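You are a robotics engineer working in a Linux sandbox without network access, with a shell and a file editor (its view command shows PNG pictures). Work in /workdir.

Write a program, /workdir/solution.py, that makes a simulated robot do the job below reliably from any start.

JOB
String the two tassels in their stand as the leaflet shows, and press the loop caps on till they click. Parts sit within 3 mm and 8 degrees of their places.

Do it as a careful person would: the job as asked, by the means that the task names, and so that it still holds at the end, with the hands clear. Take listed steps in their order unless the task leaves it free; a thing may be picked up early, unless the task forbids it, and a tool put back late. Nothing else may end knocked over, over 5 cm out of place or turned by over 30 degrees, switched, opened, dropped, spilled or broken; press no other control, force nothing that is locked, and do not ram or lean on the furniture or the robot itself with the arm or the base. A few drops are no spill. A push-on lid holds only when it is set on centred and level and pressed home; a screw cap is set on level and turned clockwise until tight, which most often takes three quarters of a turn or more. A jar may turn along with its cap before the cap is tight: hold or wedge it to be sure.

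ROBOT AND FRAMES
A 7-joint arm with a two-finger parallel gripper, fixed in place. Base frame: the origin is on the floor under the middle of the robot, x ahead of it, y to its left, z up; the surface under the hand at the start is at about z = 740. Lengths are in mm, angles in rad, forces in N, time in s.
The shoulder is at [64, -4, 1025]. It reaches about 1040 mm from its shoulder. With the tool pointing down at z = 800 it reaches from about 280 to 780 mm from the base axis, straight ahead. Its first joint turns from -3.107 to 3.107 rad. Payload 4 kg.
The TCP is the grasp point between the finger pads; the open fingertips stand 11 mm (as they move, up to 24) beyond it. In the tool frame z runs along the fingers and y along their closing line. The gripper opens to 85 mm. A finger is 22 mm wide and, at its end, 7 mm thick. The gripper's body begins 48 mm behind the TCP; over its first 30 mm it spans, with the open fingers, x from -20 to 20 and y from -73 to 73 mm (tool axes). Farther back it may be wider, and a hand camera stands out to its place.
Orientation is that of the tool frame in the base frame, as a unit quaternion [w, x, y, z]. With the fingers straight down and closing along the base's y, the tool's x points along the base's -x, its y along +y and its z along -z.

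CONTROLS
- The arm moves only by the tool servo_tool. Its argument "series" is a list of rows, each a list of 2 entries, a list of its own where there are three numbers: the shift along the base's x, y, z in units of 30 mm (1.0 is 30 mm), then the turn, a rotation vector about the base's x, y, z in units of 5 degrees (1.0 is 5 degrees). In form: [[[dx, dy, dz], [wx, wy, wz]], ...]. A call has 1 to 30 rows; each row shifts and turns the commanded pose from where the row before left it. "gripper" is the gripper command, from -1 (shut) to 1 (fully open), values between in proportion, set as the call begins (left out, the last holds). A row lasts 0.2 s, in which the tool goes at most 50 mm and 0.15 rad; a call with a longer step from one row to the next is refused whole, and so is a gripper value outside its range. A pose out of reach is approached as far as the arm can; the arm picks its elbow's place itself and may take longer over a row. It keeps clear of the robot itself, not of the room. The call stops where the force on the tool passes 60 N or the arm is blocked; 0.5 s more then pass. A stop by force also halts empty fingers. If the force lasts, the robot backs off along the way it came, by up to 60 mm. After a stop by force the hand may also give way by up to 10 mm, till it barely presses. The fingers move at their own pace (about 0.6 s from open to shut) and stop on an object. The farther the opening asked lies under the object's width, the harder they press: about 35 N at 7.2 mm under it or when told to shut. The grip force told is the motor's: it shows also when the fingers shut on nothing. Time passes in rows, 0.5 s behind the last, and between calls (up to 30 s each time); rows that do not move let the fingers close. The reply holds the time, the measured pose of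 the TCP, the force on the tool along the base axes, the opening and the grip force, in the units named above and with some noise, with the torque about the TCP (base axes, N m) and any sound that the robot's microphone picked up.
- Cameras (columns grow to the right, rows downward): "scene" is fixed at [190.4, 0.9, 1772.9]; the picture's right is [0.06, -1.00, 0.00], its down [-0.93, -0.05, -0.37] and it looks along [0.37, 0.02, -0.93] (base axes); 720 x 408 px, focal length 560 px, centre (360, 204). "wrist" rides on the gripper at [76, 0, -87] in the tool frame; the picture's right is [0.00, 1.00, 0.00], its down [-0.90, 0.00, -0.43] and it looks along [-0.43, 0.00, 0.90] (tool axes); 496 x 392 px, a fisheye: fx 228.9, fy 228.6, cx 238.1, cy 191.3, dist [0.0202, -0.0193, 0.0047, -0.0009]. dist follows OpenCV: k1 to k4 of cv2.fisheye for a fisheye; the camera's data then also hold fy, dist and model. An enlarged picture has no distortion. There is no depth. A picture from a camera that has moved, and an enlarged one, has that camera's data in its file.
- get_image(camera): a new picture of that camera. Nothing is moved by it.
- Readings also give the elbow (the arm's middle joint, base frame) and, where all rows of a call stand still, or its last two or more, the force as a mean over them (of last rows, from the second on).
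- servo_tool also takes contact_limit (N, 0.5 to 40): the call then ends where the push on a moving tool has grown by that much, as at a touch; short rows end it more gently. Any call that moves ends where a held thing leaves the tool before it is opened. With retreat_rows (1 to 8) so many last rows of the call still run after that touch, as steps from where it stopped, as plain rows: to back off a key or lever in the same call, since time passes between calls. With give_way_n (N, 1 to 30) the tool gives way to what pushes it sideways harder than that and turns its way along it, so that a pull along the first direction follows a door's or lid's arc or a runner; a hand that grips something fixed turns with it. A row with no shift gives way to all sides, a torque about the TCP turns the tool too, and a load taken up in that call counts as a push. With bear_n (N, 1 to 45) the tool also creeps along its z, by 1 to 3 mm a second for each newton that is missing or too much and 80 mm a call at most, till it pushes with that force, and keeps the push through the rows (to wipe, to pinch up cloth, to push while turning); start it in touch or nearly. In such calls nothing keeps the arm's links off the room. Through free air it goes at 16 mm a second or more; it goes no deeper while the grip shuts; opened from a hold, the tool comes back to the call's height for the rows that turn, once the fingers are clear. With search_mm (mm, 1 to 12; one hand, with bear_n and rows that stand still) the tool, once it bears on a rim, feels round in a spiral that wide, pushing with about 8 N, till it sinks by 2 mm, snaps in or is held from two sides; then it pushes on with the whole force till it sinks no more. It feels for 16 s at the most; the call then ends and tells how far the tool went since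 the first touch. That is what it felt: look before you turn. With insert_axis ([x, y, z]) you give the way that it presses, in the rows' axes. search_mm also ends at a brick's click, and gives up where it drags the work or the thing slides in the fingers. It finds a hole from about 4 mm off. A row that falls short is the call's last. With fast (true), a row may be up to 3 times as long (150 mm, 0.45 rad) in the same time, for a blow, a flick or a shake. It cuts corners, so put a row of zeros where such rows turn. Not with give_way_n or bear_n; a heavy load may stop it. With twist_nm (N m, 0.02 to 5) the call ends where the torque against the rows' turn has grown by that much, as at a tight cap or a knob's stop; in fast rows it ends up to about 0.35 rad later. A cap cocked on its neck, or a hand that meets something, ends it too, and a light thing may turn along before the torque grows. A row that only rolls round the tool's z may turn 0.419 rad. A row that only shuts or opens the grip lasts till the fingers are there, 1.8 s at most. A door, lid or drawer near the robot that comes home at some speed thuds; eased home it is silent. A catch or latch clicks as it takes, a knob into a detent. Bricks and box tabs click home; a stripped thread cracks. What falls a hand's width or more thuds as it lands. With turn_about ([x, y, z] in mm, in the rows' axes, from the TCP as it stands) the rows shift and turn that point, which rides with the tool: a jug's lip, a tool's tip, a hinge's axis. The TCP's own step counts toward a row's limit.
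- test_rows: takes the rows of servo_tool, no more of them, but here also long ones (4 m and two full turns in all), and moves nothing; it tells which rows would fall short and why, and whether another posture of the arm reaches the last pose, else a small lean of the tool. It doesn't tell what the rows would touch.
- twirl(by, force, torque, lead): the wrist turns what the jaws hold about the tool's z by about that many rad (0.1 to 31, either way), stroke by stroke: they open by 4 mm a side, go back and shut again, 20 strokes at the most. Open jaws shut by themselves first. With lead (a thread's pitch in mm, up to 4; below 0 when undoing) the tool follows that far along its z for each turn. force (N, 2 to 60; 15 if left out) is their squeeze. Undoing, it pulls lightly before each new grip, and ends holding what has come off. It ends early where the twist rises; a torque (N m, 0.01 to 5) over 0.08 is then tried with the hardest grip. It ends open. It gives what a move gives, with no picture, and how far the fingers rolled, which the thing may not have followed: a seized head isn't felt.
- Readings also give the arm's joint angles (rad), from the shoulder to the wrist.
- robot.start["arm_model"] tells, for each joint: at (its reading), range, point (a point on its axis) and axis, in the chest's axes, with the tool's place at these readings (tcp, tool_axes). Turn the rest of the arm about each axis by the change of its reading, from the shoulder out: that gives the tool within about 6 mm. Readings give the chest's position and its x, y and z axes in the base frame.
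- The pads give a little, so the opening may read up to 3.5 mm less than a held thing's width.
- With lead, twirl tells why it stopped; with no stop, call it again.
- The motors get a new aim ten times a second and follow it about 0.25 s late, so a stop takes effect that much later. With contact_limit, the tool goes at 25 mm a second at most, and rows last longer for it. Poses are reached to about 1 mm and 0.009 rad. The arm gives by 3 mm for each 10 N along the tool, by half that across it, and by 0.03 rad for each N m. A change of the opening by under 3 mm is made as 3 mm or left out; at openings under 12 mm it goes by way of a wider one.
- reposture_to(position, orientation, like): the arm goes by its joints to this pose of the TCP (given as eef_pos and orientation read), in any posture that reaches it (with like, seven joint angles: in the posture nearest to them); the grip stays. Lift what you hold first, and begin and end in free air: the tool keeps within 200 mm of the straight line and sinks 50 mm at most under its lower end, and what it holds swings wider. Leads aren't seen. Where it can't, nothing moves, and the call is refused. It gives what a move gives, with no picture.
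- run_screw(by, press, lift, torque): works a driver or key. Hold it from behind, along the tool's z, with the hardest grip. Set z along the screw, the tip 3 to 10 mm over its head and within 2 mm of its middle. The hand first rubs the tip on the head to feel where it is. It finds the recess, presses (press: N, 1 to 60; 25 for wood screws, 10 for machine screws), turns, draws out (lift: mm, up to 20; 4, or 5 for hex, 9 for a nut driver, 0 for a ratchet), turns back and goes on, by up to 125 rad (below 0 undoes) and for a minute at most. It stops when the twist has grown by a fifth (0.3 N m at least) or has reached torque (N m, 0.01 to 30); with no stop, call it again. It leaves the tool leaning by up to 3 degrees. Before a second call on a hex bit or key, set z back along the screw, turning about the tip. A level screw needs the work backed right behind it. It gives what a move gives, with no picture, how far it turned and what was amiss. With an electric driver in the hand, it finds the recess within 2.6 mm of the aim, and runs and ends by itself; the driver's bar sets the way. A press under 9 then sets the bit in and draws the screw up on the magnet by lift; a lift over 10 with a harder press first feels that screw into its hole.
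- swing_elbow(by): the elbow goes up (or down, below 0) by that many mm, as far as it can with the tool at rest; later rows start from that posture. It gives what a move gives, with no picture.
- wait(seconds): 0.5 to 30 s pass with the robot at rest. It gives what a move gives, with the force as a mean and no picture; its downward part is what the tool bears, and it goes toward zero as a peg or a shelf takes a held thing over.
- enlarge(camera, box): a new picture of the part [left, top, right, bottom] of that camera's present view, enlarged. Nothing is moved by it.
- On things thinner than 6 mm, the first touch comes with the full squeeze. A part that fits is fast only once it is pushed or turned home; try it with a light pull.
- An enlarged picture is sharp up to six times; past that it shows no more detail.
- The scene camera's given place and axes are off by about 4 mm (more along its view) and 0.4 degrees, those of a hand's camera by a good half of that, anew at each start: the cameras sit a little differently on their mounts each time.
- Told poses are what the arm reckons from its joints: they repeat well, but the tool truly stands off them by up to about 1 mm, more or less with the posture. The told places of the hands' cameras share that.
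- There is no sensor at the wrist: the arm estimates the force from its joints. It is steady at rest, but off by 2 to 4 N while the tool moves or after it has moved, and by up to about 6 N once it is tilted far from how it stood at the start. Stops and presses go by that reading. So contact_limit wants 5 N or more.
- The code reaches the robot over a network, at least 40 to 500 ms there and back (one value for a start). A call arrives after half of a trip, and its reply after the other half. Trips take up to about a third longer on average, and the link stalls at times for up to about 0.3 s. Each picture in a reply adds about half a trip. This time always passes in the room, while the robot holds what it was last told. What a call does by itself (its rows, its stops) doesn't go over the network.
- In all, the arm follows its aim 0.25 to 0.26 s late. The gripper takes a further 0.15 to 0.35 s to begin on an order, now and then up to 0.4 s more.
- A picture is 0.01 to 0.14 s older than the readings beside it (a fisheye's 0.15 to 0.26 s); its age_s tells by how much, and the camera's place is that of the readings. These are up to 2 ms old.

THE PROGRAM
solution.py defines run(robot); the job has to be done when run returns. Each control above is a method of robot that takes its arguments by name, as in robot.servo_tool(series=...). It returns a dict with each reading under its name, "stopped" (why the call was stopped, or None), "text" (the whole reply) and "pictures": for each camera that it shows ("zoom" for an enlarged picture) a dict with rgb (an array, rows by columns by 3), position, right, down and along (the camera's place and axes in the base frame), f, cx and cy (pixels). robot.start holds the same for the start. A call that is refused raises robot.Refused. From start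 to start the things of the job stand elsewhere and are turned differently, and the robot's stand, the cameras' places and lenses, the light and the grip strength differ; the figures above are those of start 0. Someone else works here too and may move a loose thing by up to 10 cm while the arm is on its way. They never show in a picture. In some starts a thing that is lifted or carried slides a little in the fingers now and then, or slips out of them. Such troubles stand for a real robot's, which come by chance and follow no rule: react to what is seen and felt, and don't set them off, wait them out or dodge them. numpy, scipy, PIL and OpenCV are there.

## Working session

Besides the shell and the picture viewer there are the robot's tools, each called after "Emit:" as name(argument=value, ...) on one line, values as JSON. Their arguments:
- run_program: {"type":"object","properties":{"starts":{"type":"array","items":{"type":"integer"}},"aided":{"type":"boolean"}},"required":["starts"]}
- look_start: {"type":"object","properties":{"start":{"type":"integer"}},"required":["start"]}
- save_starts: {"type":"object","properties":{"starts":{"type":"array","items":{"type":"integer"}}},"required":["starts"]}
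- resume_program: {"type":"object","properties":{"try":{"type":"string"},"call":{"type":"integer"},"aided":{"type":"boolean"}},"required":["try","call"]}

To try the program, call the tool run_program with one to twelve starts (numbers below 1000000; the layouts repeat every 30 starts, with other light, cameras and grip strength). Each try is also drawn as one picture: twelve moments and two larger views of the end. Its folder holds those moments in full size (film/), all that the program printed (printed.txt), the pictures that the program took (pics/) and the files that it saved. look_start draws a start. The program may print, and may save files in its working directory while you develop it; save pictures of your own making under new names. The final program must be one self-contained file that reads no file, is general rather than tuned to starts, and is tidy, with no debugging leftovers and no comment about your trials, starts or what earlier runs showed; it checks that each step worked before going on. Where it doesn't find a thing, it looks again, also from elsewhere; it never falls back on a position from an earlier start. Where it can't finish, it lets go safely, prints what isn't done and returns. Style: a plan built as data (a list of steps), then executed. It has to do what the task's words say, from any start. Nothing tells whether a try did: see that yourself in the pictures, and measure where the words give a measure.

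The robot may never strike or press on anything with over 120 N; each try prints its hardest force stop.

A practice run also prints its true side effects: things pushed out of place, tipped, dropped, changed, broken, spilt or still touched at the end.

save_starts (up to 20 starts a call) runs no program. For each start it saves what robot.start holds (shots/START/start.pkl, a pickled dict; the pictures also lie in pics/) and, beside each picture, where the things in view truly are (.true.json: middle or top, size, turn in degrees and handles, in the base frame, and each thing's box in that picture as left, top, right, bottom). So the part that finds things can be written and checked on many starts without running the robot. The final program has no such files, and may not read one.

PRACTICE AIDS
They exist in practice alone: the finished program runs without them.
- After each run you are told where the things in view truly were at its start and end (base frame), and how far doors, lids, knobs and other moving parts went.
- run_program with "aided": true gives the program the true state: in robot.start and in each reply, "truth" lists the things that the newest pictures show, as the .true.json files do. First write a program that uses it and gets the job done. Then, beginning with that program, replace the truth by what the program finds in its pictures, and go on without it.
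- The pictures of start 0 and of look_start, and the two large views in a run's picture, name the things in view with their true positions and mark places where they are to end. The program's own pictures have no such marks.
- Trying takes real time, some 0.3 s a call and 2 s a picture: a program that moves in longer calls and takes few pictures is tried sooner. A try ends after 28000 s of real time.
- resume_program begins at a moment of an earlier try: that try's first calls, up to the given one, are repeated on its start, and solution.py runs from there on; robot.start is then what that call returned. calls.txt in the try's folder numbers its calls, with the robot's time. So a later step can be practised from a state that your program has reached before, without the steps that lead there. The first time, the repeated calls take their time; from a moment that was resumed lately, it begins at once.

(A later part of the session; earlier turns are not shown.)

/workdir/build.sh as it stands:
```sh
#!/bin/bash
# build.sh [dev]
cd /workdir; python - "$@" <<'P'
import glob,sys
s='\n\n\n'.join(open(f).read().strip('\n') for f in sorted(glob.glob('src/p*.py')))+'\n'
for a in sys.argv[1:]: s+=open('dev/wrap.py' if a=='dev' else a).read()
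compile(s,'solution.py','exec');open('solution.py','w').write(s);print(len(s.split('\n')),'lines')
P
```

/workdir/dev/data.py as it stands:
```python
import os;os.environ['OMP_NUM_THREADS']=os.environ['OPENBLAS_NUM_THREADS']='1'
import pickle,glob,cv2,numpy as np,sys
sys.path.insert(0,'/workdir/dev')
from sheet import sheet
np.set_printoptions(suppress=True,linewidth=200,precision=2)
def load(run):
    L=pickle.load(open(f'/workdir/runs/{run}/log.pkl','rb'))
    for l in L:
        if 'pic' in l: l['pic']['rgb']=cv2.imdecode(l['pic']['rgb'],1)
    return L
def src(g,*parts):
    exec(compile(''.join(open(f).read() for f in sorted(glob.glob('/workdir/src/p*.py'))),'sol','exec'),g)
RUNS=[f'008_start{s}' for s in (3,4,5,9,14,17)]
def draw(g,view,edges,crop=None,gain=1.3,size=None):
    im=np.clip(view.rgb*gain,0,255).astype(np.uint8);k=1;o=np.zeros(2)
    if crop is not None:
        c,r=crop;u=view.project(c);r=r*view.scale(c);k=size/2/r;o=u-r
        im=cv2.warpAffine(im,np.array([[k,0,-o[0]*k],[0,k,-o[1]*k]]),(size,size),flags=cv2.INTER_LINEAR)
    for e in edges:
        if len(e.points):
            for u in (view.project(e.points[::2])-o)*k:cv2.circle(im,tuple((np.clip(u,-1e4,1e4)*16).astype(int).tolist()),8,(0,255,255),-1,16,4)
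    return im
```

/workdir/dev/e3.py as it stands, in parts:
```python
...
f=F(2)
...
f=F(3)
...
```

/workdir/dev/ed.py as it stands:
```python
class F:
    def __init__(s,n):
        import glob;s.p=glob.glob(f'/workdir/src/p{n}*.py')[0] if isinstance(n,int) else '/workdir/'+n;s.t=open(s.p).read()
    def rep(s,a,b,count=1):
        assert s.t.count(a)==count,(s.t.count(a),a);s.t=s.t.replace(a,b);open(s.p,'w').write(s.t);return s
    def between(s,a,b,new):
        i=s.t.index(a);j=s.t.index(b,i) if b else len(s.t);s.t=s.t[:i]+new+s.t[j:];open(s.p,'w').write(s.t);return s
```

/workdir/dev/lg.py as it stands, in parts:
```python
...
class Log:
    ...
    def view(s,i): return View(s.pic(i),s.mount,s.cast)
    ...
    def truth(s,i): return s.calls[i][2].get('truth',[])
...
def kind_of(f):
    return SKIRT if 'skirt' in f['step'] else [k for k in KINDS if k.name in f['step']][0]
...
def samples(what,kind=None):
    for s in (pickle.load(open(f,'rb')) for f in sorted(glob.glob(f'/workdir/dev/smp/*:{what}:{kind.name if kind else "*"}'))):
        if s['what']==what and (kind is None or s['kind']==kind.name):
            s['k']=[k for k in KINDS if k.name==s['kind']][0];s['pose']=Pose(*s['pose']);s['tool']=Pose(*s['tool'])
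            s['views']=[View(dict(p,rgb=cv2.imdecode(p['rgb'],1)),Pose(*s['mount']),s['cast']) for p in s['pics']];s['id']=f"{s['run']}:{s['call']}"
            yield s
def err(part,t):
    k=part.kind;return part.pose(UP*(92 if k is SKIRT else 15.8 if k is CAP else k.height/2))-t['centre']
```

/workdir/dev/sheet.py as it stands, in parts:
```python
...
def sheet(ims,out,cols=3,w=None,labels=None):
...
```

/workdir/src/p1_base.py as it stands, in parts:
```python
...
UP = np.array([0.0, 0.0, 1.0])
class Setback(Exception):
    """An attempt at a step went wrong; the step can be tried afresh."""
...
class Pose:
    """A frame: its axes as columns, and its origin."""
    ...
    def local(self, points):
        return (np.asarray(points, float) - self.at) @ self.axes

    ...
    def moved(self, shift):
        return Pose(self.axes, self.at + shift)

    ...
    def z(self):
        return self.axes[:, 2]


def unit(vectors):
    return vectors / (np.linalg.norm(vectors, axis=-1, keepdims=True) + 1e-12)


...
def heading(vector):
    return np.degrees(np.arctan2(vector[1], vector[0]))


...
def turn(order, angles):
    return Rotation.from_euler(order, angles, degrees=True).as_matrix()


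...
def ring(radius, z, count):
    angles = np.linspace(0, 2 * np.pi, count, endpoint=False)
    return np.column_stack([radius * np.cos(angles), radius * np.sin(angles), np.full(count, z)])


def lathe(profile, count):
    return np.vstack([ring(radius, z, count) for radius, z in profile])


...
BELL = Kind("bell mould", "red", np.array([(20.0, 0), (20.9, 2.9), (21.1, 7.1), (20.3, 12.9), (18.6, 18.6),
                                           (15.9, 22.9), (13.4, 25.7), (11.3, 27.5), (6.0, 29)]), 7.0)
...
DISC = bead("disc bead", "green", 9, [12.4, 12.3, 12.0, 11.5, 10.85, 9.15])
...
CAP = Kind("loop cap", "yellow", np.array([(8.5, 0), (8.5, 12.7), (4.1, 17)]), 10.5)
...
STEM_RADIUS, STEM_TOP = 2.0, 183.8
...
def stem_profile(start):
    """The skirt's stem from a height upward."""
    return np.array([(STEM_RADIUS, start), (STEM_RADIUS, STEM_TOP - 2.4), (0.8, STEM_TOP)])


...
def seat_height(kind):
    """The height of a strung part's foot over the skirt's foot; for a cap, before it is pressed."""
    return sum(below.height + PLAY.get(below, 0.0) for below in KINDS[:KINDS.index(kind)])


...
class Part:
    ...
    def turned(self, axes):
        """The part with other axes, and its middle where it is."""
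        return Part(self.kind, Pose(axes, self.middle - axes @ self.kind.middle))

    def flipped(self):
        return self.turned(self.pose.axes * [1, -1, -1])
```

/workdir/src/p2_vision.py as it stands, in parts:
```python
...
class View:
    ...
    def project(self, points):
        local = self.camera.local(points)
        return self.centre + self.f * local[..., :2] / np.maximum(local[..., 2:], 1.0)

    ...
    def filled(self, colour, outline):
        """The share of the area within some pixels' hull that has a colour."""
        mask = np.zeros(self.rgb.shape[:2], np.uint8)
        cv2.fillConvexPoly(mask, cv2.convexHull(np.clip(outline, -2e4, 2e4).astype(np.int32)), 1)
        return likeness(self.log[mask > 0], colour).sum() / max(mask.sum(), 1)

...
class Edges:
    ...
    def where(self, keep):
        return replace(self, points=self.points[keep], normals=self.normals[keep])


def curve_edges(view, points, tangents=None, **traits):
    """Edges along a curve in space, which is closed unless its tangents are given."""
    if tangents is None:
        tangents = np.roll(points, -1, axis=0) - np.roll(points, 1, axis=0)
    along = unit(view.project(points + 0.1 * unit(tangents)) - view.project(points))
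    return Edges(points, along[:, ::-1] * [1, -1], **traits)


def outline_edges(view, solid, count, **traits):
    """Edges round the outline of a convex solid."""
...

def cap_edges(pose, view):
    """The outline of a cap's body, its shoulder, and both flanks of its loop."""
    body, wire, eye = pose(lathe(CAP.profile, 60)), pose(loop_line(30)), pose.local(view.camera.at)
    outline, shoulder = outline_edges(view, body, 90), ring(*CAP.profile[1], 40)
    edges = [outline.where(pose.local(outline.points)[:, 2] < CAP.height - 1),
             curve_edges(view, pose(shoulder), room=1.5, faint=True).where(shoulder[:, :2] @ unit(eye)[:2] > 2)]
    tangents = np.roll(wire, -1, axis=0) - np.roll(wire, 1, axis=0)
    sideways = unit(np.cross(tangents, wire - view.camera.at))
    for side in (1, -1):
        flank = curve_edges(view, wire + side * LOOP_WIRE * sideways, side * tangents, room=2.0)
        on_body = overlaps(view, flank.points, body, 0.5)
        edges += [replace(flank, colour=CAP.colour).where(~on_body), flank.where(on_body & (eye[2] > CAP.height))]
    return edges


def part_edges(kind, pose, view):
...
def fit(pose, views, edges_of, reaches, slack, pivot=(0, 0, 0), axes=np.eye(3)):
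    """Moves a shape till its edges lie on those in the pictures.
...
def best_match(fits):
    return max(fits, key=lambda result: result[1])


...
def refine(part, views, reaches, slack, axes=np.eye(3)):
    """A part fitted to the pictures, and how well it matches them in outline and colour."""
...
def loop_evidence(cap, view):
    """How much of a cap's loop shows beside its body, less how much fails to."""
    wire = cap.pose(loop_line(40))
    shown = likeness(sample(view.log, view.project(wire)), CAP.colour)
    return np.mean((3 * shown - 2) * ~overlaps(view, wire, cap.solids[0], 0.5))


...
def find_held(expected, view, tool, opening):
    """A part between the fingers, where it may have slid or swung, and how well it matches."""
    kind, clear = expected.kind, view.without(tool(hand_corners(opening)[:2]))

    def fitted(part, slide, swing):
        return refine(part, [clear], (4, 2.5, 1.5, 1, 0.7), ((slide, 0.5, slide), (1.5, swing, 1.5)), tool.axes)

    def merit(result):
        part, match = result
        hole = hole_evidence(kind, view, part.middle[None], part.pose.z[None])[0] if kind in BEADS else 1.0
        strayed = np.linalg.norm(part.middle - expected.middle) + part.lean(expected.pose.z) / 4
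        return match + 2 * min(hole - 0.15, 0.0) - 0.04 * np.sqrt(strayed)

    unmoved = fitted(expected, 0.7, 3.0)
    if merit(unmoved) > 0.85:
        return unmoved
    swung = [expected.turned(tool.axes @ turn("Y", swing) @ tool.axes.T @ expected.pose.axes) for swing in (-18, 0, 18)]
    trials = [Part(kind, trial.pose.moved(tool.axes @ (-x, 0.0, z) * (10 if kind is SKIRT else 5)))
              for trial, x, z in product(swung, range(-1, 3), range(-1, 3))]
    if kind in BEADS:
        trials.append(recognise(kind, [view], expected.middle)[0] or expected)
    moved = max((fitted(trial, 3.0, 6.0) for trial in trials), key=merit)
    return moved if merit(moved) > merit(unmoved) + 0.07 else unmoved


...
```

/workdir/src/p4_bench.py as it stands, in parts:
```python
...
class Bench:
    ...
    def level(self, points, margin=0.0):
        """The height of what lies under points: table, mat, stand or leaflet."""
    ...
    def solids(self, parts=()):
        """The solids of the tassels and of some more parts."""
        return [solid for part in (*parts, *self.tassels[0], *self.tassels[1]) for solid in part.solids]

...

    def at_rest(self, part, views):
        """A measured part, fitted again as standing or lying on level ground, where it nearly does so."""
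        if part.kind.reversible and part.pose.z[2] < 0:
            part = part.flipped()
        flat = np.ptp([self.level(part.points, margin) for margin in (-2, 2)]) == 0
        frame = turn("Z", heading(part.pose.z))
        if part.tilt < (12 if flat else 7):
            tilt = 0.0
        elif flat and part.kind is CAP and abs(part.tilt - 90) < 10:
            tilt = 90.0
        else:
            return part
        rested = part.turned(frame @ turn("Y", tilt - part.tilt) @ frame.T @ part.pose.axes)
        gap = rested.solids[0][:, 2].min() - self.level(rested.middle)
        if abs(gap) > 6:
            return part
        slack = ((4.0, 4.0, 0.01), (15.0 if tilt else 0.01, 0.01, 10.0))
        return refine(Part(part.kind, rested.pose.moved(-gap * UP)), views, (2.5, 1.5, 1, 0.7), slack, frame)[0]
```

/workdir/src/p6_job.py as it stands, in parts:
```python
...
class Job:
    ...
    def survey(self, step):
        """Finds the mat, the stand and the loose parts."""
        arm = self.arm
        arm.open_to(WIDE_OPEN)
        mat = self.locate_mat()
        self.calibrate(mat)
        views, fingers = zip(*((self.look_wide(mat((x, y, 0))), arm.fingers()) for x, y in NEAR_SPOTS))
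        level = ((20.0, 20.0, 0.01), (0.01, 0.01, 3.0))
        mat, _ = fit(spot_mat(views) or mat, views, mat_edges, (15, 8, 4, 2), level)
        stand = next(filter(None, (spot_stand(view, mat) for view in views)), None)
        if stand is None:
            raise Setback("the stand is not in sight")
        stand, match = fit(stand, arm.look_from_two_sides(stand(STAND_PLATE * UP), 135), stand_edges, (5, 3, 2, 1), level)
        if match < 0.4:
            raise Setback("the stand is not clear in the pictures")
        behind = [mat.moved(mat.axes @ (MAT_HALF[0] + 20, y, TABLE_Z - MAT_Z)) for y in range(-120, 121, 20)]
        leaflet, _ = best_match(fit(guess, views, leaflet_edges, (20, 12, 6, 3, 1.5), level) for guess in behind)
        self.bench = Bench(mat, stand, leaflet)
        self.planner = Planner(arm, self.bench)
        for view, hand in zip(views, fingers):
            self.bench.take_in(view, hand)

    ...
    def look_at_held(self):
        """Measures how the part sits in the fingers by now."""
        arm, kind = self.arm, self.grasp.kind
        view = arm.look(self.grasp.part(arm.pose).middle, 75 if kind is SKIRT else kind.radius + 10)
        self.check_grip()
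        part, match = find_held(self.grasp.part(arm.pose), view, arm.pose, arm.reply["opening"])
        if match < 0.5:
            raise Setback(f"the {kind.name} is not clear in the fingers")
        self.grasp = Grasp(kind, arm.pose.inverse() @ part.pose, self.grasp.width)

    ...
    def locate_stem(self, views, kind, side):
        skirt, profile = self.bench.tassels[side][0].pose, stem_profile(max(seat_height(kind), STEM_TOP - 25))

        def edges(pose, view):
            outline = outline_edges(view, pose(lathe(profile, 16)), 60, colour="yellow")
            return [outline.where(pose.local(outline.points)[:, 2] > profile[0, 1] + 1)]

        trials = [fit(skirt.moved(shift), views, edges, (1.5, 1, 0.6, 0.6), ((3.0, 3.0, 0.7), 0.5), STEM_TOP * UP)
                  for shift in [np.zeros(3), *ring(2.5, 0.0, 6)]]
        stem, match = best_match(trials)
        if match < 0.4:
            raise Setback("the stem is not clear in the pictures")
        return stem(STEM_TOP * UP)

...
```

Emit:
run_program(starts=[32,37,38,39,44], aided=true)

```text
start 32: the program ran to its end; ended at 1424 s after 1149 calls; force stops 0; side effects: none; picture: runs/016_start32/film.png
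truly, at the start (base frame, mm): tassel skirt middle [669.0, 359.0, 841.0], turned 146.0 degrees; ruff middle [563.0, 519.0, 755.0], turned 109.0 degrees; bell mould middle [681.0, 259.0, 763.0], turned -152.0 degrees; collar middle [504.0, 374.0, 753.0], turned -51.0 degrees; ball mould middle [695.0, 536.0, 762.0], turned -57.0 degrees; disc bead middle [398.0, 313.0, 744.0], turned -49.0 degrees; small bead middle [392.0, 360.0, 748.0], turned -132.0 degrees; tassel skirt middle [652.0, -2.0, 841.0], turned -136.0 degrees; ruff middle [470.0, -69.0, 755.0], turned 153.0 degrees; bell mould middle [686.0, 86.0, 763.0], turned -71.0 degrees; collar middle [458.0, 8.0, 753.0], turned 179.0 degrees; ball mould middle [404.0, -16.0, 753.0], turned -96.0 degrees; disc bead middle [621.0, -74.0, 753.0], turned 150.0 degrees; small bead middle [555.0, 7.0, 757.0], turned -73.0 degrees; loop cap middle [559.0, 597.0, 757.0], turned -106.0 degrees; loop cap middle [566.0, -39.0, 757.0], turned -112.0 degrees
truly, at the end (base frame, mm): tassel skirt middle [524.0, 249.0, 861.0], turned -175.0 degrees; ruff middle [523.0, 249.0, 847.0], turned 89.0 degrees; bell mould middle [524.0, 248.0, 868.0], turned 139.0 degrees; collar middle [524.0, 249.0, 887.0], turned -31.0 degrees; ball mould middle [524.0, 119.0, 905.0], turned -88.0 degrees; disc bead middle [523.0, 249.0, 923.0], turned -89.0 degrees; small bead middle [524.0, 249.0, 936.0], turned -152.0 degrees; tassel skirt middle [524.0, 119.0, 861.0], turned -66.0 degrees; ruff middle [524.0, 118.0, 847.0], turned -173.0 degrees; bell mould middle [525.0, 118.0, 868.0], turned -59.0 degrees; collar middle [525.0, 119.0, 887.0], turned 139.0 degrees; ball mould middle [523.0, 248.0, 905.0], turned -146.0 degrees; disc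 bead middle [524.0, 119.0, 923.0], turned 171.0 degrees; small bead middle [524.0, 119.0, 936.0], turned -82.0 degrees; loop cap middle [524.0, 118.0, 961.0], turned -90.0 degrees; loop cap middle [524.0, 249.0, 961.0], turned 90.0 degrees
string the right ruff: the ruff is no longer where it was
set the right loop cap on: the loop cap has turned in the fingers
set the right loop cap on: the loop cap caught on its way in
Both tassels are strung, and both caps have clicked.

start 37: the program ran to its end; ended at 1051 s after 964 calls; force stops 0; side effects: none; picture: runs/016_start37/film.png
truly, at the start (base frame, mm): tassel skirt middle [530.0, -482.0, 841.0], turned 88.0 degrees; ruff middle [594.0, -344.0, 755.0], turned 136.0 degrees; bell mould middle [606.0, -438.0, 763.0], turned -84.0 degrees; collar middle [703.0, -218.0, 753.0], turned 86.0 degrees; ball mould middle [458.0, -288.0, 762.0], turned -154.0 degrees; disc bead middle [616.0, -255.0, 753.0], turned 2.0 degrees; small bead middle [651.0, -166.0, 757.0], turned -106.0 degrees; tassel skirt middle [405.0, -653.0, 841.0], turned 79.0 degrees; ruff middle [295.0, -805.0, 755.0], turned -69.0 degrees; bell mould middle [121.0, -510.0, 755.0], turned 57.0 degrees; collar middle [138.0, -428.0, 744.0], turned 98.0 degrees; ball mould middle [204.0, -834.0, 762.0], turned 164.0 degrees; disc bead middle [158.0, -559.0, 753.0], turned 110.0 degrees; small bead middle [349.0, -745.0, 757.0], turned 84.0 degrees; loop cap middle [587.0, -223.0, 757.0], turned 45.0 degrees; loop cap middle [494.0, -569.0, 757.0], turned 14.0 degrees
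truly, at the end (base frame, mm): tassel skirt middle [405.0, -406.0, 861.0], turned 35.0 degrees; ruff middle [405.0, -406.0, 847.0], turned 122.0 degrees; bell mould middle [404.0, -406.0, 868.0], turned -28.0 degrees; collar middle [313.0, -497.0, 887.0], turned 41.0 degrees; ball mould middle [405.0, -407.0, 905.0], turned -169.0 degrees; disc bead middle [405.0, -406.0, 923.0], turned -22.0 degrees; small bead middle [313.0, -497.0, 936.0], turned -151.0 degrees; tassel skirt middle [313.0, -498.0, 861.0], turned 120.0 degrees; ruff middle [313.0, -498.0, 847.0], turned -55.0 degrees; bell mould middle [313.0, -498.0, 868.0], turned 82.0 degrees; collar middle [404.0, -406.0, 887.0], turned 162.0 degrees; ball mould middle [313.0, -498.0, 905.0], turned -89.0 degrees; disc bead middle [313.0, -499.0, 923.0], turned 138.0 degrees; small bead middle [405.0, -407.0, 936.0], turned 97.0 degrees; loop cap middle [313.0, -498.0, 961.0], turned 45.0 degrees; loop cap middle [405.0, -406.0, 961.0], turned -135.0 degrees
Both tassels are strung, and both caps have clicked.

start 38: the program ran to its end; ended at 1665 s after 1096 calls; force stops 0; side effects: none; picture: runs/016_start38/film.png
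truly, at the start (base frame, mm): tassel skirt middle [572.0, 392.0, 841.0], turned -95.0 degrees; ruff middle [516.0, 189.0, 755.0], turned -78.0 degrees; bell mould middle [662.0, 81.0, 763.0], turned 30.0 degrees; collar middle [664.0, 205.0, 753.0], turned -68.0 degrees; ball mould middle [318.0, 135.0, 753.0], turned -72.0 degrees; disc bead middle [505.0, 312.0, 753.0], turned 5.0 degrees; small bead middle [669.0, 411.0, 757.0], turned 161.0 degrees; tassel skirt middle [456.0, -251.0, 841.0], turned -115.0 degrees; ruff middle [584.0, -208.0, 755.0], turned -141.0 degrees; bell mould middle [389.0, -275.0, 755.0], turned -29.0 degrees; collar middle [575.0, -343.0, 753.0], turned -173.0 degrees; ball mould middle [686.0, -92.0, 762.0], turned 76.0 degrees; disc bead middle [655.0, -397.0, 753.0], turned 169.0 degrees; small bead middle [564.0, -411.0, 757.0], turned -2.0 degrees; loop cap middle [578.0, 129.0, 757.0], turned 77.0 degrees; loop cap middle [507.0, -361.0, 757.0], turned 18.0 degrees
truly, at the end (base frame, mm): tassel skirt middle [524.0, -80.0, 861.0], turned -89.0 degrees; ruff middle [523.0, 51.0, 847.0], turned -101.0 degrees; bell mould middle [524.0, 50.0, 868.0], turned 137.0 degrees; collar middle [524.0, 51.0, 887.0], turned -84.0 degrees; ball mould middle [524.0, -80.0, 905.0], turned 167.0 degrees; disc bead middle [524.0, 50.0, 923.0], turned -67.0 degrees; small bead middle [523.0, 50.0, 936.0], turned 131.0 degrees; tassel skirt middle [524.0, 51.0, 861.0], turned -89.0 degrees; ruff middle [524.0, -80.0, 847.0], turned -130.0 degrees; bell mould middle [524.0, -80.0, 868.0], turned -43.0 degrees; collar middle [523.0, -79.0, 887.0], turned -154.0 degrees; ball mould middle [524.0, 51.0, 905.0], turned 94.0 degrees; disc bead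 middle [523.0, -80.0, 923.0], turned -125.0 degrees; small bead middle [524.0, -79.0, 936.0], turned 28.0 degrees; loop cap middle [524.0, 51.0, 961.0], turned 90.0 degrees; loop cap middle [524.0, -79.0, 961.0], turned 90.0 degrees
string the left ruff: the ruff is no longer where it was
string the left disc bead: the disc bead has turned in the fingers
Both tassels are strung, and both caps have clicked.

start 39: the program ran to its end; ended at 1377 s after 1160 calls; force stops 0; side effects: none; picture: runs/016_start39/film.png
truly, at the start (base frame, mm): tassel skirt middle [329.0, 415.0, 758.0], turned -95.0 degrees; ruff middle [654.0, 102.0, 755.0], turned 155.0 degrees; bell mould middle [558.0, 167.0, 763.0], turned 80.0 degrees; collar middle [442.0, 209.0, 750.0], turned -126.0 degrees; ball mould middle [693.0, 256.0, 762.0], turned 107.0 degrees; disc bead middle [444.0, 121.0, 750.0], turned -90.0 degrees; small bead middle [724.0, 369.0, 757.0], turned 31.0 degrees; tassel skirt middle [715.0, -365.0, 841.0], turned -3.0 degrees; ruff middle [490.0, -389.0, 755.0], turned 51.0 degrees; bell mould middle [648.0, -376.0, 763.0], turned -156.0 degrees; collar middle [688.0, -210.0, 753.0], turned -41.0 degrees; ball mould middle [473.0, -188.0, 762.0], turned 180.0 degrees; disc bead middle [616.0, -128.0, 753.0], turned -92.0 degrees; small bead middle [605.0, -235.0, 757.0], turned 151.0 degrees; loop cap middle [568.0, 426.0, 748.0], turned 102.0 degrees; loop cap middle [712.0, -129.0, 757.0], turned -112.0 degrees
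truly, at the end (base frame, mm): tassel skirt middle [524.0, 49.0, 861.0], turned 157.0 degrees; ruff middle [524.0, 48.0, 847.0], turned -95.0 degrees; bell mould middle [523.0, 48.0, 868.0], turned 138.0 degrees; collar middle [524.0, 50.0, 887.0], turned 60.0 degrees; ball mould middle [523.0, -81.0, 905.0], turned 73.0 degrees; disc bead middle [523.0, 49.0, 923.0], turned 92.0 degrees; small bead middle [523.0, -81.0, 936.0], turned -10.0 degrees; tassel skirt middle [523.0, -81.0, 861.0], turned 72.0 degrees; ruff middle [523.0, -80.0, 847.0], turned 85.0 degrees; bell mould middle [522.0, -81.0, 868.0], turned -156.0 degrees; collar middle [523.0, -81.0, 887.0], turned -43.0 degrees; ball mould middle [524.0, 49.0, 905.0], turned -172.0 degrees; disc bead middle [523.0, -81.0, 923.0], turned 166.0 degrees; small bead middle [523.0, 49.0, 936.0], turned 79.0 degrees; loop cap middle [523.0, -81.0, 961.0], turned -90.0 degrees; loop cap middle [524.0, 49.0, 961.0], turned -90.0 degrees
string the right ruff: the ruff has left the fingers
string the left small bead: the small bead is no longer where it was
set the right loop cap on: a move was cut short (stopped in row 8: the held thing left the tool; the commanded pose is now the measured one)
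Both tassels are strung, and both caps have clicked.

start 44: the program ran to its end; ended at 1599 s after 1038 calls; force stops 0; side effects: none; picture: runs/016_start44/film.png
truly, at the start (base frame, mm): tassel skirt middle [692.0, -595.0, 841.0], turned 94.0 degrees; ruff middle [489.0, -498.0, 755.0], turned 174.0 degrees; bell mould middle [555.0, -656.0, 763.0], turned -67.0 degrees; collar middle [575.0, -479.0, 753.0], turned -162.0 degrees; ball mould middle [653.0, -661.0, 762.0], turned -2.0 degrees; disc bead middle [444.0, -584.0, 753.0], turned -46.0 degrees; small bead middle [411.0, -535.0, 757.0], turned 75.0 degrees; tassel skirt middle [148.0, -319.0, 832.0], turned -25.0 degrees; ruff middle [-127.0, -559.0, 755.0], turned 70.0 degrees; bell mould middle [59.0, -615.0, 763.0], turned 79.0 degrees; collar middle [-55.0, -296.0, 744.0], turned -73.0 degrees; ball mould middle [-66.0, -667.0, 762.0], turned 50.0 degrees; disc bead middle [253.0, -614.0, 753.0], turned 46.0 degrees; small bead middle [93.0, -254.0, 748.0], turned 149.0 degrees; loop cap middle [418.0, -376.0, 748.0], turned -76.0 degrees; loop cap middle [320.0, -645.0, 757.0], turned -177.0 degrees
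truly, at the end (base frame, mm): tassel skirt middle [219.0, -473.0, 861.0], turned 113.0 degrees; ruff middle [348.0, -474.0, 847.0], turned 163.0 degrees; bell mould middle [349.0, -474.0, 868.0], turned -76.0 degrees; collar middle [348.0, -473.0, 887.0], turned -177.0 degrees; ball mould middle [349.0, -473.0, 905.0], turned 73.0 degrees; disc bead middle [349.0, -473.0, 923.0], turned 15.0 degrees; small bead middle [348.0, -473.0, 936.0], turned 75.0 degrees; tassel skirt middle [349.0, -473.0, 861.0], turned 21.0 degrees; ruff middle [219.0, -473.0, 847.0], turned 111.0 degrees; bell mould middle [219.0, -473.0, 868.0], turned 103.0 degrees; collar middle [218.0, -474.0, 887.0], turned 37.0 degrees; ball mould middle [218.0, -473.0, 905.0], turned 72.0 degrees; disc bead middle [219.0, -474.0, 923.0], turned -37.0 degrees; small bead middle [219.0, -473.0, 936.0], turned 73.0 degrees; loop cap middle [349.0, -473.0, 961.0], turned 0.0 degrees; loop cap middle [219.0, -473.0, 961.0], turned 0.0 degrees
Both tassels are strung, and both caps have clicked.
```

```bash
cd /workdir && ./build.sh dev; for r in 016_start32 016_start38 015_start34 014_start4; do echo == $r; grep -B7 -A8 'has turned' runs/$r/trace.txt | grep -v low_way | cut -c1-200; done; grep -c REFUSED runs/016*/trace.txt
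```

```text
1741 lines
== 016_start32
1004   reposture [ 1.  -0.  -0.   1.5  0.8  1.5  0.9]
1005   reposture [ 1.   0.  -0.   1.5  0.8  1.3 -0. ]
1006   reposture [ 1.   0.  -0.   1.5  0.9  1.2 -0.9]
1007   reposture [ 0.9  0.  -0.   1.5  1.   1.1 -1.9]
1008   reposture [ 0.9  0.2 -0.   1.9  1.   1.1 -1.9]
1018   look_at_held slid [ 0.3 -0.  -0.9] turned [-1.6 19.  -0.9] err [-0.1  0.9 -1.7] tilt 1 yaw 13.0 m 0.83
1018   locate_stem [ -0.6 -64.4 204.6] m 1.0
1018   FAIL line_up the loop cap has turned in the fingers [0.71, 1.0, 0.53, 0.24, 1.0, 1.0, 0.34, 0.38]
1030   look_at_held slid [-0.2 -0.5  0.4] turned [-0.5 -0.9 -1.2] err [-1.  -0.4 -1.4] tilt 18 yaw 55.0 m 0.8
1030   locate_stem [ -0.1 -65.  204. ] m 1.0
1037   line_up [ 0.4 -0.6 10. ] hand [16.1 31.9  2.8] j [ 0.4  0.1  0.3  2.1 -0.4  0.4  0.4] F [2.3, -0.8, -1.2] m 1.0
1038   stopped servo_tool stopped in row 5: the force on the tool changed by as much as was asked; the commanded pose now lies on the ro [512.6, 113.3, 978.8] [3.0, -1.1, -1.0]
1039   stopped servo_tool stopped in row 3: the force on the tool changed by as much as was asked; the commanded pose now lies on the ro [512.2, 113.3, 978.9] [4.7, 0.0, 0.5]
1039   lower [ 0.5 -0.2  5.4] F [4.7, 0.0, 0.5] m 0.0
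1041   grasp phi 56.0 spot [-3.5 -0.  -7.5] hand [-26.   58.8  -0. ] t 0.5 m 0.0
== 016_start38
657 STEP string the left disc bead t 998.4 6
666   measure [-103.7  330.     3.4] tilt 13 err [-0.6  1.7 -0.6] tilt 0 yaw 5.0 m 1.0
666   grasp phi 26.0 spot [-9.5 -0.  -1.5] hand [86.4 39.   0. ] t 0.2 m 0.0
678   pick open 24.1 shift [ 0.9 -1.2  0.1] m 1.0
688   look_at_held slid [ 1.9 -0.1 -0.5] turned [ -0.1 -10.2  -0. ] err [ 0.1  0.  -0.8] tilt 14 yaw -68.0 m 0.99
688   locate_stem [ -0.6  64.5 202.7] m 0.52
688   FAIL line_up the disc bead has turned in the fingers [0.99, 0.51, 0.31, 0.22, 0.34, 0.52, 0.51, 0.26]
700   look_at_held slid [-0.2  0.1 -0.2] turned [ 0.7 -2.3  0.6] err [-0.4 -0.5 -0.8] tilt 4 yaw -67.0 m 1.0
700   locate_stem [ -0.9  64.8 202.7] m 0.56
704   line_up [ 0.2 -0.2 37.3] hand [ 6.9 38.5 -0.8] j [ 0.3  0.1  0.2  2.3 -0.2  0.1  0.2] F [-1.0, 0.6, 0.3] m 1.0
705   lower [-0.3 -0.9 24.4] F [-2.4, 1.0, -0.1] m 0.0
706   lower [ 0.3 -0.2  0.9] F [-1.7, 0.3, 1.4] m 0.0
717   inspect ok [-0.4 -0.2 -0.6] tilt 0.3 twist -0.5 err [ 0.5  0.2 -0.6] tilt 0 yaw -67.0 m 1.0
717 STEP string the right disc bead t 1086.4 5
== 015_start34
632 STEP string the right disc bead t 774.5 5
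641   measure [-144.4 -308.9    5.6] tilt 11 err [-0.4  0.4  1.6] tilt 0 yaw -173.0 m 1.0
641   grasp phi 14.0 spot [-8. -0. -3.] hand [ 7.3 25.5  0. ] t 0.2 m 0.0
655   pick open 23.5 shift [0.8 0.1 0. ] m 1.0
665   look_at_held slid [-0.1 -0.   0.1] turned [  0.3 -10.6   0.1] err [0.2 0.3 1.1] tilt 12 yaw -162.0 m 1.0
665   locate_stem [ -0.1 -65.4 203.1] m 0.46
665   FAIL line_up the disc bead has turned in the fingers [1.0, 0.46, 0.19, 0.17, 0.4, 0.21, 0.3, 0.36]
677   look_at_held slid [-0.6  0.1  0.5] turned [-0.1 -1.9 -0. ] err [-0.7 -0.   0.6] tilt 1 yaw -162.0 m 0.99
677   locate_stem [ -0.3 -65.4 202.9] m 0.57
684   line_up [ 0.4 -0.  36.4] hand [18.7 26.4 -0.2] j [ 0.8  0.2  0.7  2.  -0.4  0.6  0.5] F [-0.4, -0.4, -1.0] m 0.99
685   lower [-0.2 -0.  24.7] F [-1.2, 1.3, -3.9] m 0.0
686   lower [-0.4 -0.1  1.5] F [-0.9, 0.7, -2.7] m 0.0
697   inspect ok [-0.8 -0.5  0.8] tilt 0.3 twist -3.1 err [-0.4  1.   0.8] tilt 0 yaw -161.0 m 1.0
697 STEP string the left small bead t 843.1 4
== 014_start4
625 STEP string the right disc bead t 819.2 5
634   measure [-144.  -306.9    5.3] tilt 15 err [-1.   1.4  1.3] tilt 0 yaw -173.0 m 1.0
634   grasp phi 8.0 spot [-7.5  0.  -3. ] hand [-14.7  23.3   0. ] t 0.2 m 0.0
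651   pick open 24.7 shift [ 0.5 -0.6  0. ] m 0.86
661   look_at_held slid [ 0.3 -0.   0.4] turned [  0.  -13.9   0. ] err [0.1 0.6 0.3] tilt 15 yaw -142.0 m 0.97
661   locate_stem [  0.3 -65.  203. ] m 0.48
661   FAIL line_up the disc bead has turned in the fingers [0.97, 0.47, 0.25, 0.23, 0.2, 0.18, 0.18, 0.48]
673   look_at_held slid [-0.3 -0.1  0.5] turned [ 0.1 -2.1  0.1] err [-0.5  0.5  0.1] tilt 2 yaw -142.0 m 0.97
673   locate_stem [  0.2 -65.2 202.7] m 0.59
680   line_up [-0.2 -0.4 37.3] hand [15.8 24.1 -0.1] j [ 0.6  0.2  0.5  2.  -0.2  0.6  0.3] F [0.7, -0.2, 2.4] m 0.97
681   lower [ 0.2 -0.1 24.5] F [1.4, -2.2, 2.3] m 0.0
682   lower [ 0.2 -0.3  1.5] F [-0.4, 0.2, 3.1] m 0.0
693   inspect ok [ 0.4 -0.4 -0. ] tilt 0.2 twist -0.2 err [-0.5 -0.1 -0. ] tilt 0 yaw -142.0 m 1.0
693 STEP string the left small bead t 893.8 4
runs/016_start32/trace.txt:0
runs/016_start37/trace.txt:0
runs/016_start38/trace.txt:0
runs/016_start39/trace.txt:0
runs/016_start44/trace.txt:0
```

```bash
cd /workdir/dev; cat > t16.py <<'E'
from lg import *
L=Log('016_start32');ims=[];lab=[]
for c in sorted({f['call'] for f in L.fits if 960<f['call']<1035}):
    F=[f for f in L.fits if f['call']==c and ('look_at_held' in f['st'] or 'pick' in f['st'])]
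    if not F: continue
    b=max(F,key=lambda f:f['match'])
    print(c,[round(float(f['match']),2) for f in F])
    for i in b['views'][:1]:
        v=L.view(i)
        for P in(None,Pose(*F[0]['pose']),Pose(*F[0]['out']),Pose(*b['out'])):
            ims.append(draw(0,v,part_edges(CAP,P,v) if P else [],(Pose(*b['out'])(UP*14),17),size=330));lab.append(f'{i}')
sheet(ims,'../a.png',4,1320,lab)
E
timeout 300 python t16.py; grep -A6 'STEP set the right loop' ../runs/016_start32/trace.txt | cut -c1-150
```

```text
990 [0.86]
1018 [0.71, 0.41, 0.38, 0.31, 0.26, 0.46, 0.54, 0.42, 0.4, 0.54, 0.53, 0.74, 0.54, 0.43, 0.53, 0.51, 0.43, 0.61, 0.5, 0.48, 0.29, 0.6, 0.79, 0.57, 0.51, 0.54, 0.58, 0.71, 0.66, 0.48, 0.55, 0.59, 0.71, 0.76, 0.66, 0.53, 0.46, 0.83, 0.75, 0.73, 0.57, 0.48, 0.59, 0.81, 0.76, 0.5, 0.46, 0.55, 0.71]
1030 [0.8, 0.59, 0.56, 0.51, 0.52, 0.73, 0.65, 0.56, 0.51, 0.42, 0.73, 0.76, 0.63, 0.4, 0.39, 0.67, 0.76, 0.74, 0.6, 0.65, 0.55, 0.77, 0.8, 0.77, 0.66, 0.43, 0.56, 0.78, 0.78, 0.3, 0.38, 0.74, 0.63, 0.63, 0.54, 0.66, 0.6, 0.69, 0.67, 0.66, 0.56, 0.34, 0.6, 0.65, 0.77, 0.24, 0.35, 0.37, 0.58]
965 STEP set the right loop cap on t 1168.4 1
974   measure [-40.4 410.5   8.4] tilt 90 err [ 1.6 -0.1  0.4] tilt 90 yaw -106.0 m 0.95
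974   grasp phi 50.0 spot [ 3.   0.  -2.5] hand [164. -40.   0.] t 0.3 m 0.0
977   short would fall short: row 5, 6, 7, 8, 9, 10, 11, 12 (row 5: joint 4 at its end (1 is at the shoulder); short by 11.0 mm and 0.122 rad; another
978   forced refusal
979   reposture [ 0.6  0.4 -0.5  1.1  0.4  1.5 -0.1]
980   reposture [ 0.6 -0.  -0.6  1.5  0.4  1.5 -0.1]
```

View /workdir/a.png

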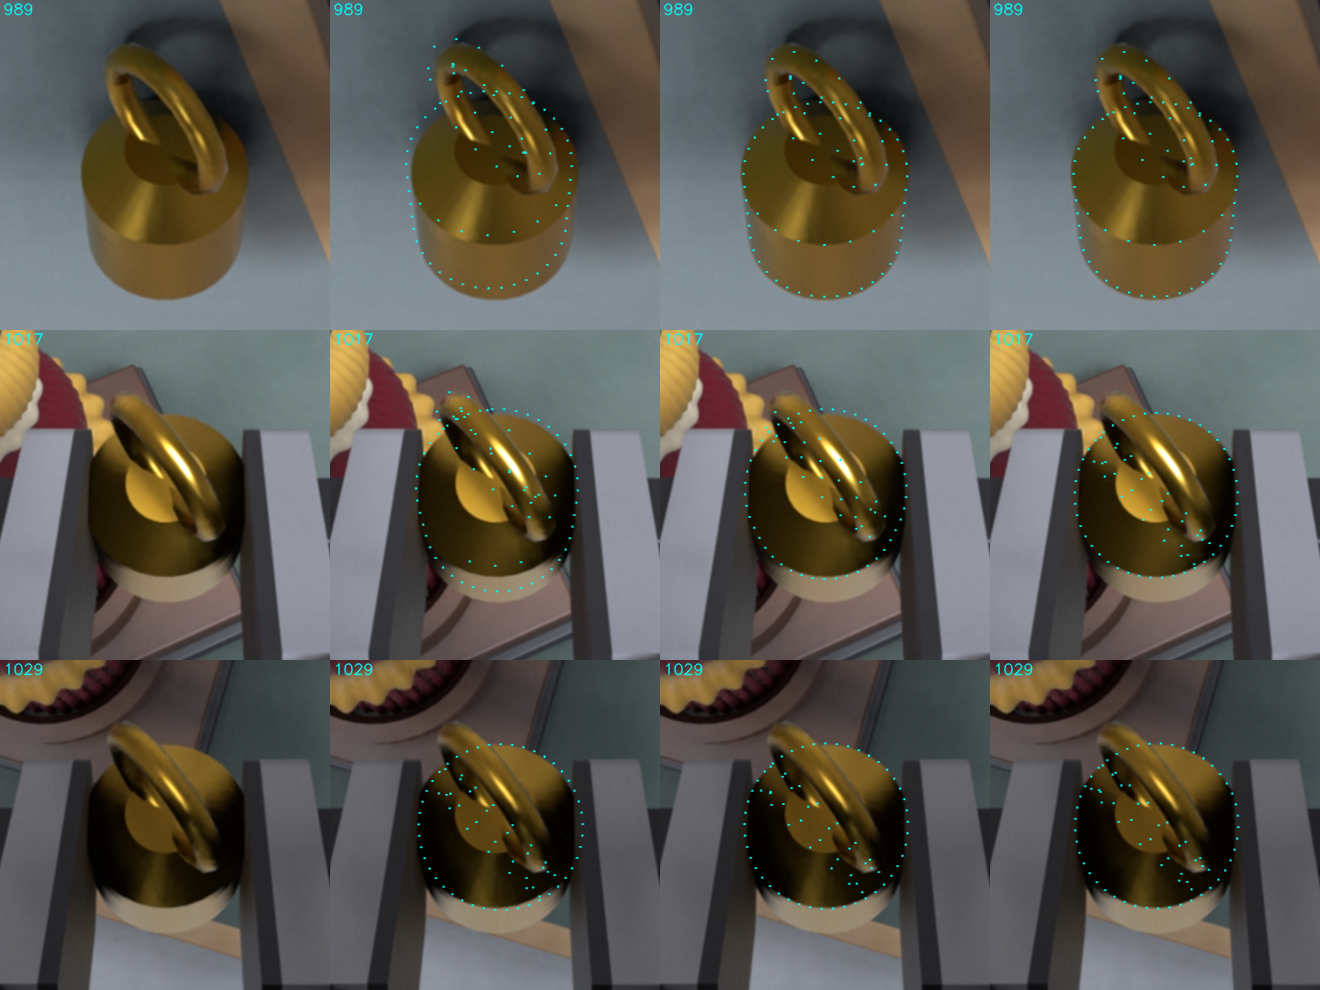

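```bash
cd /workdir/dev; timeout 300 python mk.py; cat > e5.py <<'E'
from ed import *
f=F(2)
f.rep('''        strayed = np''','''        loop = loop_evidence(part, view) if kind is CAP else 0.0
        strayed = np''')
f.rep('min(hole - 0.15, 0.0) - 0.04','min(hole - 0.15, 0.0) + 0.5 * loop - 0.04')
f.rep('if merit(unmoved) > 0.85:','if min(merit(unmoved), unmoved[1]) > 0.85:')
E
python e5.py; cd ..; ./build.sh dev; cd dev; cat > t17.py <<'E'
import lg
from lg import *
S=[s for s in samples('look_at_held',CAP) if s['truth'] and s['truth']['tilt']<50]
ce=cap_edges
def variant(name):
    def f(pose,view):
        E=ce(pose,view);eye=pose.local(view.camera.at)
        if 'T' in name and unit(eye)[2]>.5:
            top=ring(*CAP.profile[2],20);E.append(curve_edges(view,pose(top),room=1.5,faint='f' in name).where(abs(top[:,0])>2))
        if 'S' in name: E[1]=replace(E[1],faint=False)
        return E
    return f
for name in sys.argv[1:]:
    find_held.__globals__['cap_edges']=variant(name);R=[]
    for s in S:
        t,tool=s['truth'],s['tool'];p,m=find_held(Part(CAP,s['pose']),s['views'][0],tool,s['opening']);E=err(p,t)
        R.append((m,abs(p.tilt-t['tilt']),np.hypot(*E[:2]),abs(E[2])))
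    R=np.array(R);print(name,'match',np.percentile(R[:,0],[0,10,50]),'tilt',np.percentile(R[:,1],[50,90,100]),'xy',np.percentile(R[:,2],[50,90,100]),'z',np.percentile(R[:,3],[50,90,100]),[(S[i]['id'],R[i,1].round()) for i in np.where(R[:,1]>3)[0]])
E
timeout 280 python t17.py - T & timeout 280 python t17.py Tf S; wait
```

```text
1742 lines
Tf match [0.76 0.85 0.9 ] tilt [ 0.65  1.31 16.74] xy [0.56 1.16 2.24] z [0.39 1.33 2.77] [('016_start32:1018', np.float64(9.0)), ('016_start32:1030', np.float64(17.0))]
S match [0.76 0.85 0.9 ] tilt [ 0.58  1.17 18.03] xy [0.62 1.18 2.35] z [0.36 1.34 2.1 ] [('016_start32:1018', np.float64(18.0)), ('016_start32:1030', np.float64(17.0))]
- match [0.75 0.84 0.89] tilt [ 0.58  1.3  18.03] xy [0.62 1.24 2.35] z [0.36 1.34 2.57] [('012_start17:782', np.float64(3.0)), ('016_start32:1018', np.float64(18.0)), ('016_start32:1030', np.float64(17.0))]
T match [0.74 0.85 0.9 ] tilt [ 0.65  1.31 16.74] xy [0.56 1.16 2.24] z [0.39 1.33 2.77] [('016_start32:1018', np.float64(9.0)), ('016_start32:1030', np.float64(17.0))]
```

```bash
cd /workdir/dev; cat > t23.py <<'E'
from lg import *
import os,collections
R=collections.defaultdict(list)
for d in sorted(glob.glob('../runs/01[46]_start*')):
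    L=Log(os.path.basename(d))
    for c in sorted({f['call'] for f in L.fits if 'locate_stem' in f['st']}):
        F=[f for f in L.fits if f['call']==c and 'locate_stem' in f['st']];k=kind_of(F[0]);b=max(F,key=lambda f:f['match'])
        if k not in (BELL,DISC): R[k.name,'log'].append((b['match'],0,0,0));continue
        V=[L.view(i) for i in b['views']];skirt=Pose(*F[0]['pose']);profile=stem_profile(max(seat_height(k),STEM_TOP-25))
        T=[t for t in L.truth(b['views'][-1]) if t['name']=='tassel skirt']
        if not T: continue
        t=min(T,key=lambda t:np.linalg.norm(t['centre']-skirt.at))
        for name,cols in(('yellow',['yellow']),('none',[None]),('both',['yellow',None])):
            def edges(pose,view):
                o=outline_edges(view,pose(lathe(profile,16)),60);o=o.where(pose.local(o.points)[:,2]>profile[0,1]+1)
                return [replace(o,colour=c) for c in cols]
            p,m=best_match([fit(skirt.moved(s),V,edges,(1.5,1,.6,.6),((3.,3.,.7),.5),STEM_TOP*UP) for s in[np.zeros(3),*ring(2.5,0.,6)]])
            e=p(STEM_TOP*UP)-t['centre'];R[k.name,name].append((m,np.hypot(*e[:2]),abs(e[2]-92),np.linalg.norm((p(STEM_TOP*UP)-Pose(*b['out'])(STEM_TOP*UP))[:2])))
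for k,r in R.items(): r=np.array(r);print(k,len(r),'match',np.percentile(r[:,0],[0,10,50]),'xy',np.percentile(r[:,1],[50,90,100]),'z',r[:,2].max().round(1),'diff',np.percentile(r[:,3],[50,100]))
E
timeout 550 python t23.py
```

```text
('ruff', 'log') 34 match [0.91 0.99 1.  ] xy [0. 0. 0.] z 0.0 diff [0. 0.]
('bell mould', 'yellow') 34 match [0.8  0.91 0.99] xy [0.84 1.21 1.46] z 1.7 diff [0. 0.]
('bell mould', 'none') 34 match [0.89 0.96 0.99] xy [0.84 1.21 1.46] z 1.6 diff [0.   0.01]
('bell mould', 'both') 34 match [0.89 0.96 0.99] xy [0.84 1.21 1.41] z 2.3 diff [0.01 0.05]
('collar', 'log') 34 match [0.94 0.99 1.  ] xy [0. 0. 0.] z 0.0 diff [0. 0.]
('ball mould', 'log') 34 match [0.96 0.98 1.  ] xy [0. 0. 0.] z 0.0 diff [0. 0.]
('disc bead', 'yellow') 36 match [0.48 0.51 0.63] xy [0.65 1.19 1.43] z 1.6 diff [0. 0.]
('disc bead', 'none') 36 match [0.88 0.93 0.97] xy [0.68 1.11 1.42] z 1.5 diff [0.03 0.56]
('disc bead', 'both') 36 match [0.72 0.74 0.8 ] xy [0.65 1.11 1.41] z 1.7 diff [0.02 0.53]
('small bead', 'log') 34 match [0.9  0.92 0.97] xy [0. 0. 0.] z 0.0 diff [0. 0.]
('loop cap', 'log') 37 match [0.88 1.   1.  ] xy [0. 0. 0.] z 0.0 diff [0. 0.]
```

```bash
cd /workdir/dev; cat > t24.py <<'E'
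from lg import *
G=find_held.__globals__;rf=refine
for s in samples('look_at_held',CAP):
  if s['id'] in('016_start32:1018','014_start2:955'):
    out=[]
    def spy(*a):
        r=rf(*a);v=s['views'][0];out.append((round(r[0].tilt),r[1].round(2),v.filled('yellow',v.project(r[0].solids[0])).round(2),loop_evidence(r[0],v).round(2),np.linalg.norm(err(r[0],s['truth'])).round(1)));return r
    G['refine']=spy
    find_held(Part(CAP,s['pose']),s['views'][0],s['tool'],s['opening']);print(np.array(out[:1]+sorted(out,key=lambda o:-o[1])[:9]))
E
timeout 200 python t24.py
```

```text
[[1.   0.9  0.73 0.2  1.3 ]
 [1.   0.9  0.73 0.2  1.3 ]]
[[ 8.    0.71  0.92  0.    3.  ]
 [19.    0.83  0.92  0.    1.9 ]
 [19.    0.81  0.92  0.    2.4 ]
 [ 9.    0.79  0.93  0.    4.5 ]
 [16.    0.76  0.92  0.    1.7 ]
 [12.    0.76  0.93  0.    2.7 ]
 [19.    0.75  0.92  0.    2.  ]
 [12.    0.74  0.81 -0.52  7.7 ]
 [12.    0.73  0.93  0.    2.3 ]
 [ 8.    0.71  0.92  0.    3.  ]]
```

```bash
cd /workdir/dev; cat > e6.py <<'E'
from ed import *
f=F(2)
f.rep('''    def fitted(part, slide, swing):
        return refine(part, [clear], (4, 2.5, 1.5, 1, 0.7), ((slide, 0.5, slide), (1.5, swing, 1.5)), tool.axes)
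''','''    def fitted(part, slide, swing, reach=4.0):
        reaches = np.minimum(reach, (4, 2.5, 1.5, 1, 0.7))
        return refine(part, [clear], reaches, ((slide, 0.5, slide), (1.5, swing, 1.5)), tool.axes)
''')
f.rep('unmoved = fitted(expected, 0.7, 3.0)','unmoved = max((fitted(expected, 0.7, 3.0, reach) for reach in (4.0, 1.5)), key=merit)')
f=F(6)
f.between('            outline = outline_edges(view, pose(lathe(profile','        trials = [fit(skirt','''            outline = outline_edges(view, pose(lathe(profile, 16)), 60)
            outline = outline.where(pose.local(outline.points)[:, 2] > profile[0, 1] + 1)
            return [outline, replace(outline, colour="yellow")]     # what lies behind it may be yellow too

''')
f.rep('''        if match < 0.4:
            raise Setback("the stem''','''        if match < 0.5:
            raise Setback("the stem''')
f=F(4)
f.between('    def at_rest',None,'''    def at_rest(self, part, views):
        """A measured part, fitted again as standing or lying on level ground, where it nearly does so."""
        if part.kind.reversible and part.pose.z[2] < 0:
            part = part.flipped()
        flat = self.level(part.points, 2).max() == self.level(part.middle, -4)
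        frame = turn("Z", heading(part.pose.z))
        if part.tilt < (18 if flat else 7):
            tilt = 0.0
        elif flat and part.kind is CAP and abs(part.tilt - 90) < 10:
            tilt = 90.0
        else:
            return part
        rested = part.turned(frame @ turn("Y", tilt - part.tilt) @ frame.T @ part.pose.axes)
        gap = rested.solids[0][:, 2].min() - self.level(rested.middle)
        if abs(gap) > 6:
            return part
        slack = ((4.0, 4.0, 0.01), (15.0 if tilt else 0.01, 0.01, 10.0))
        return refine(Part(part.kind, rested.pose.moved(-gap * UP)), views, (2.5, 1.5, 1, 0.7), slack, frame)[0]
''')
E
python e6.py; cd ..; ./build.sh dev; cd dev; timeout 280 python t17.py - & timeout 500 python t7.py 0; wait; cat ../runs/01[2-6]*/trace.txt | grep ' measure \[' | awk '{t1="";t2=""; for(i=1;i<=NF;i++) if($i=="tilt"){ if(t1=="") t1=$(i+1); else t2=$(i+1)}; if(t2>90 && t1<=90) t2=180-t2; d=t1-t2; if(d<0)d=-d; if(d>7) print}' | cut -c1-120
```

```text
1744 lines
- match [0.75 0.85 0.89] tilt [ 0.59  1.12 17.07] xy [0.62 1.24 2.36] z [0.36 1.33 2.11] [('012_start17:782', np.float64(3.0)), ('016_start32:1030', np.float64(17.0))]
014_start13:791 small bead [0.89 7.81 0.97 0.42 1.08] 0 0
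014_start30:74 tassel skirt [0.91 0.84 2.35 0.32 0.02] 0 0
014_start32:70 tassel skirt [0.9  0.54 2.4  0.48 0.02] 0 0
014_start9:660 disc bead [0.87 0.26 2.31 0.58 1.2 ] 0 0
015_start34:75 tassel skirt [0.9  0.69 2.21 0.75 0.02] 0 0
015_start36:622 disc bead [0.91 9.84 1.09 0.74 1.14] 0 0
016_start32:1030 loop cap [ 0.81 17.1   1.15  1.35  1.04] 0 0
016_start38:1020 loop cap [0.94 0.5  2.36 2.11 0.04] 0 0
016_start38:748 disc bead [ 0.93 13.62  0.89  2.24  1.21] 0 0
tassel skirt 84 minmatch 0.85 med [0.91 0.5  1.11 0.47 0.02] max [1.13 2.4  4.28 0.7 ]
ruff 82 minmatch 0.98 med [1.   0.49 0.56 0.32 0.05] max [6.21 2.08 1.39 1.34]
bell mould 82 minmatch 0.89 med [0.96 0.35 0.53 0.41 0.04] max [2.6  1.72 1.37 1.  ]
collar 82 minmatch 0.54 med [0.97 0.46 0.62 0.35 0.05] max [4.59 1.58 2.17 1.4 ]
ball mould 80 minmatch 0.68 med [0.86 0.42 0.58 0.61 1.07] max [4.86 1.66 4.19 1.18]
disc bead 83 minmatch 0.69 med [0.9  0.43 0.48 0.4  1.08] max [13.62  2.31  2.24  1.25]
small bead 79 minmatch 0.85 med [0.94 0.35 0.63 0.28 0.04] max [7.81 1.45 1.78 1.17]
loop cap 76 minmatch 0.75 med [0.89 0.6  0.61 0.38 0.04] max [17.1   2.36  2.11  1.05]
844   measure [-176.7 -158.     2.3] tilt 97 err [0.4 0.7 1.4] tilt 86 yaw 124.0 m 0.7
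921   measure [-74.4 334.8   8.2] tilt 90 err [-1.1 -0.3  1.2] tilt 108 yaw 59.0 m 0.95
721   measure [-116.1  433.     5.6] tilt 11 err [-0.1  1.1  1.6] tilt 0 yaw -52.0 m 1.0
634   measure [-144.  -306.9    5.3] tilt 15 err [-1.   1.4  1.3] tilt 0 yaw -173.0 m 1.0
641   measure [-144.4 -308.9    5.6] tilt 11 err [-0.4  0.4  1.6] tilt 0 yaw -173.0 m 1.0
600   measure [-152.4  192.5    4.9] tilt 12 err [-0.   0.   0.9] tilt 0 yaw 156.0 m 1.0
666   measure [-103.7  330.     3.4] tilt 13 err [-0.6  1.7 -0.6] tilt 0 yaw 5.0 m 1.0
726   measure [  45.8 -379.9    3.9] tilt 15 err [-0.2  0.9 -0.1] tilt 0 yaw 169.0 m 1.0
```

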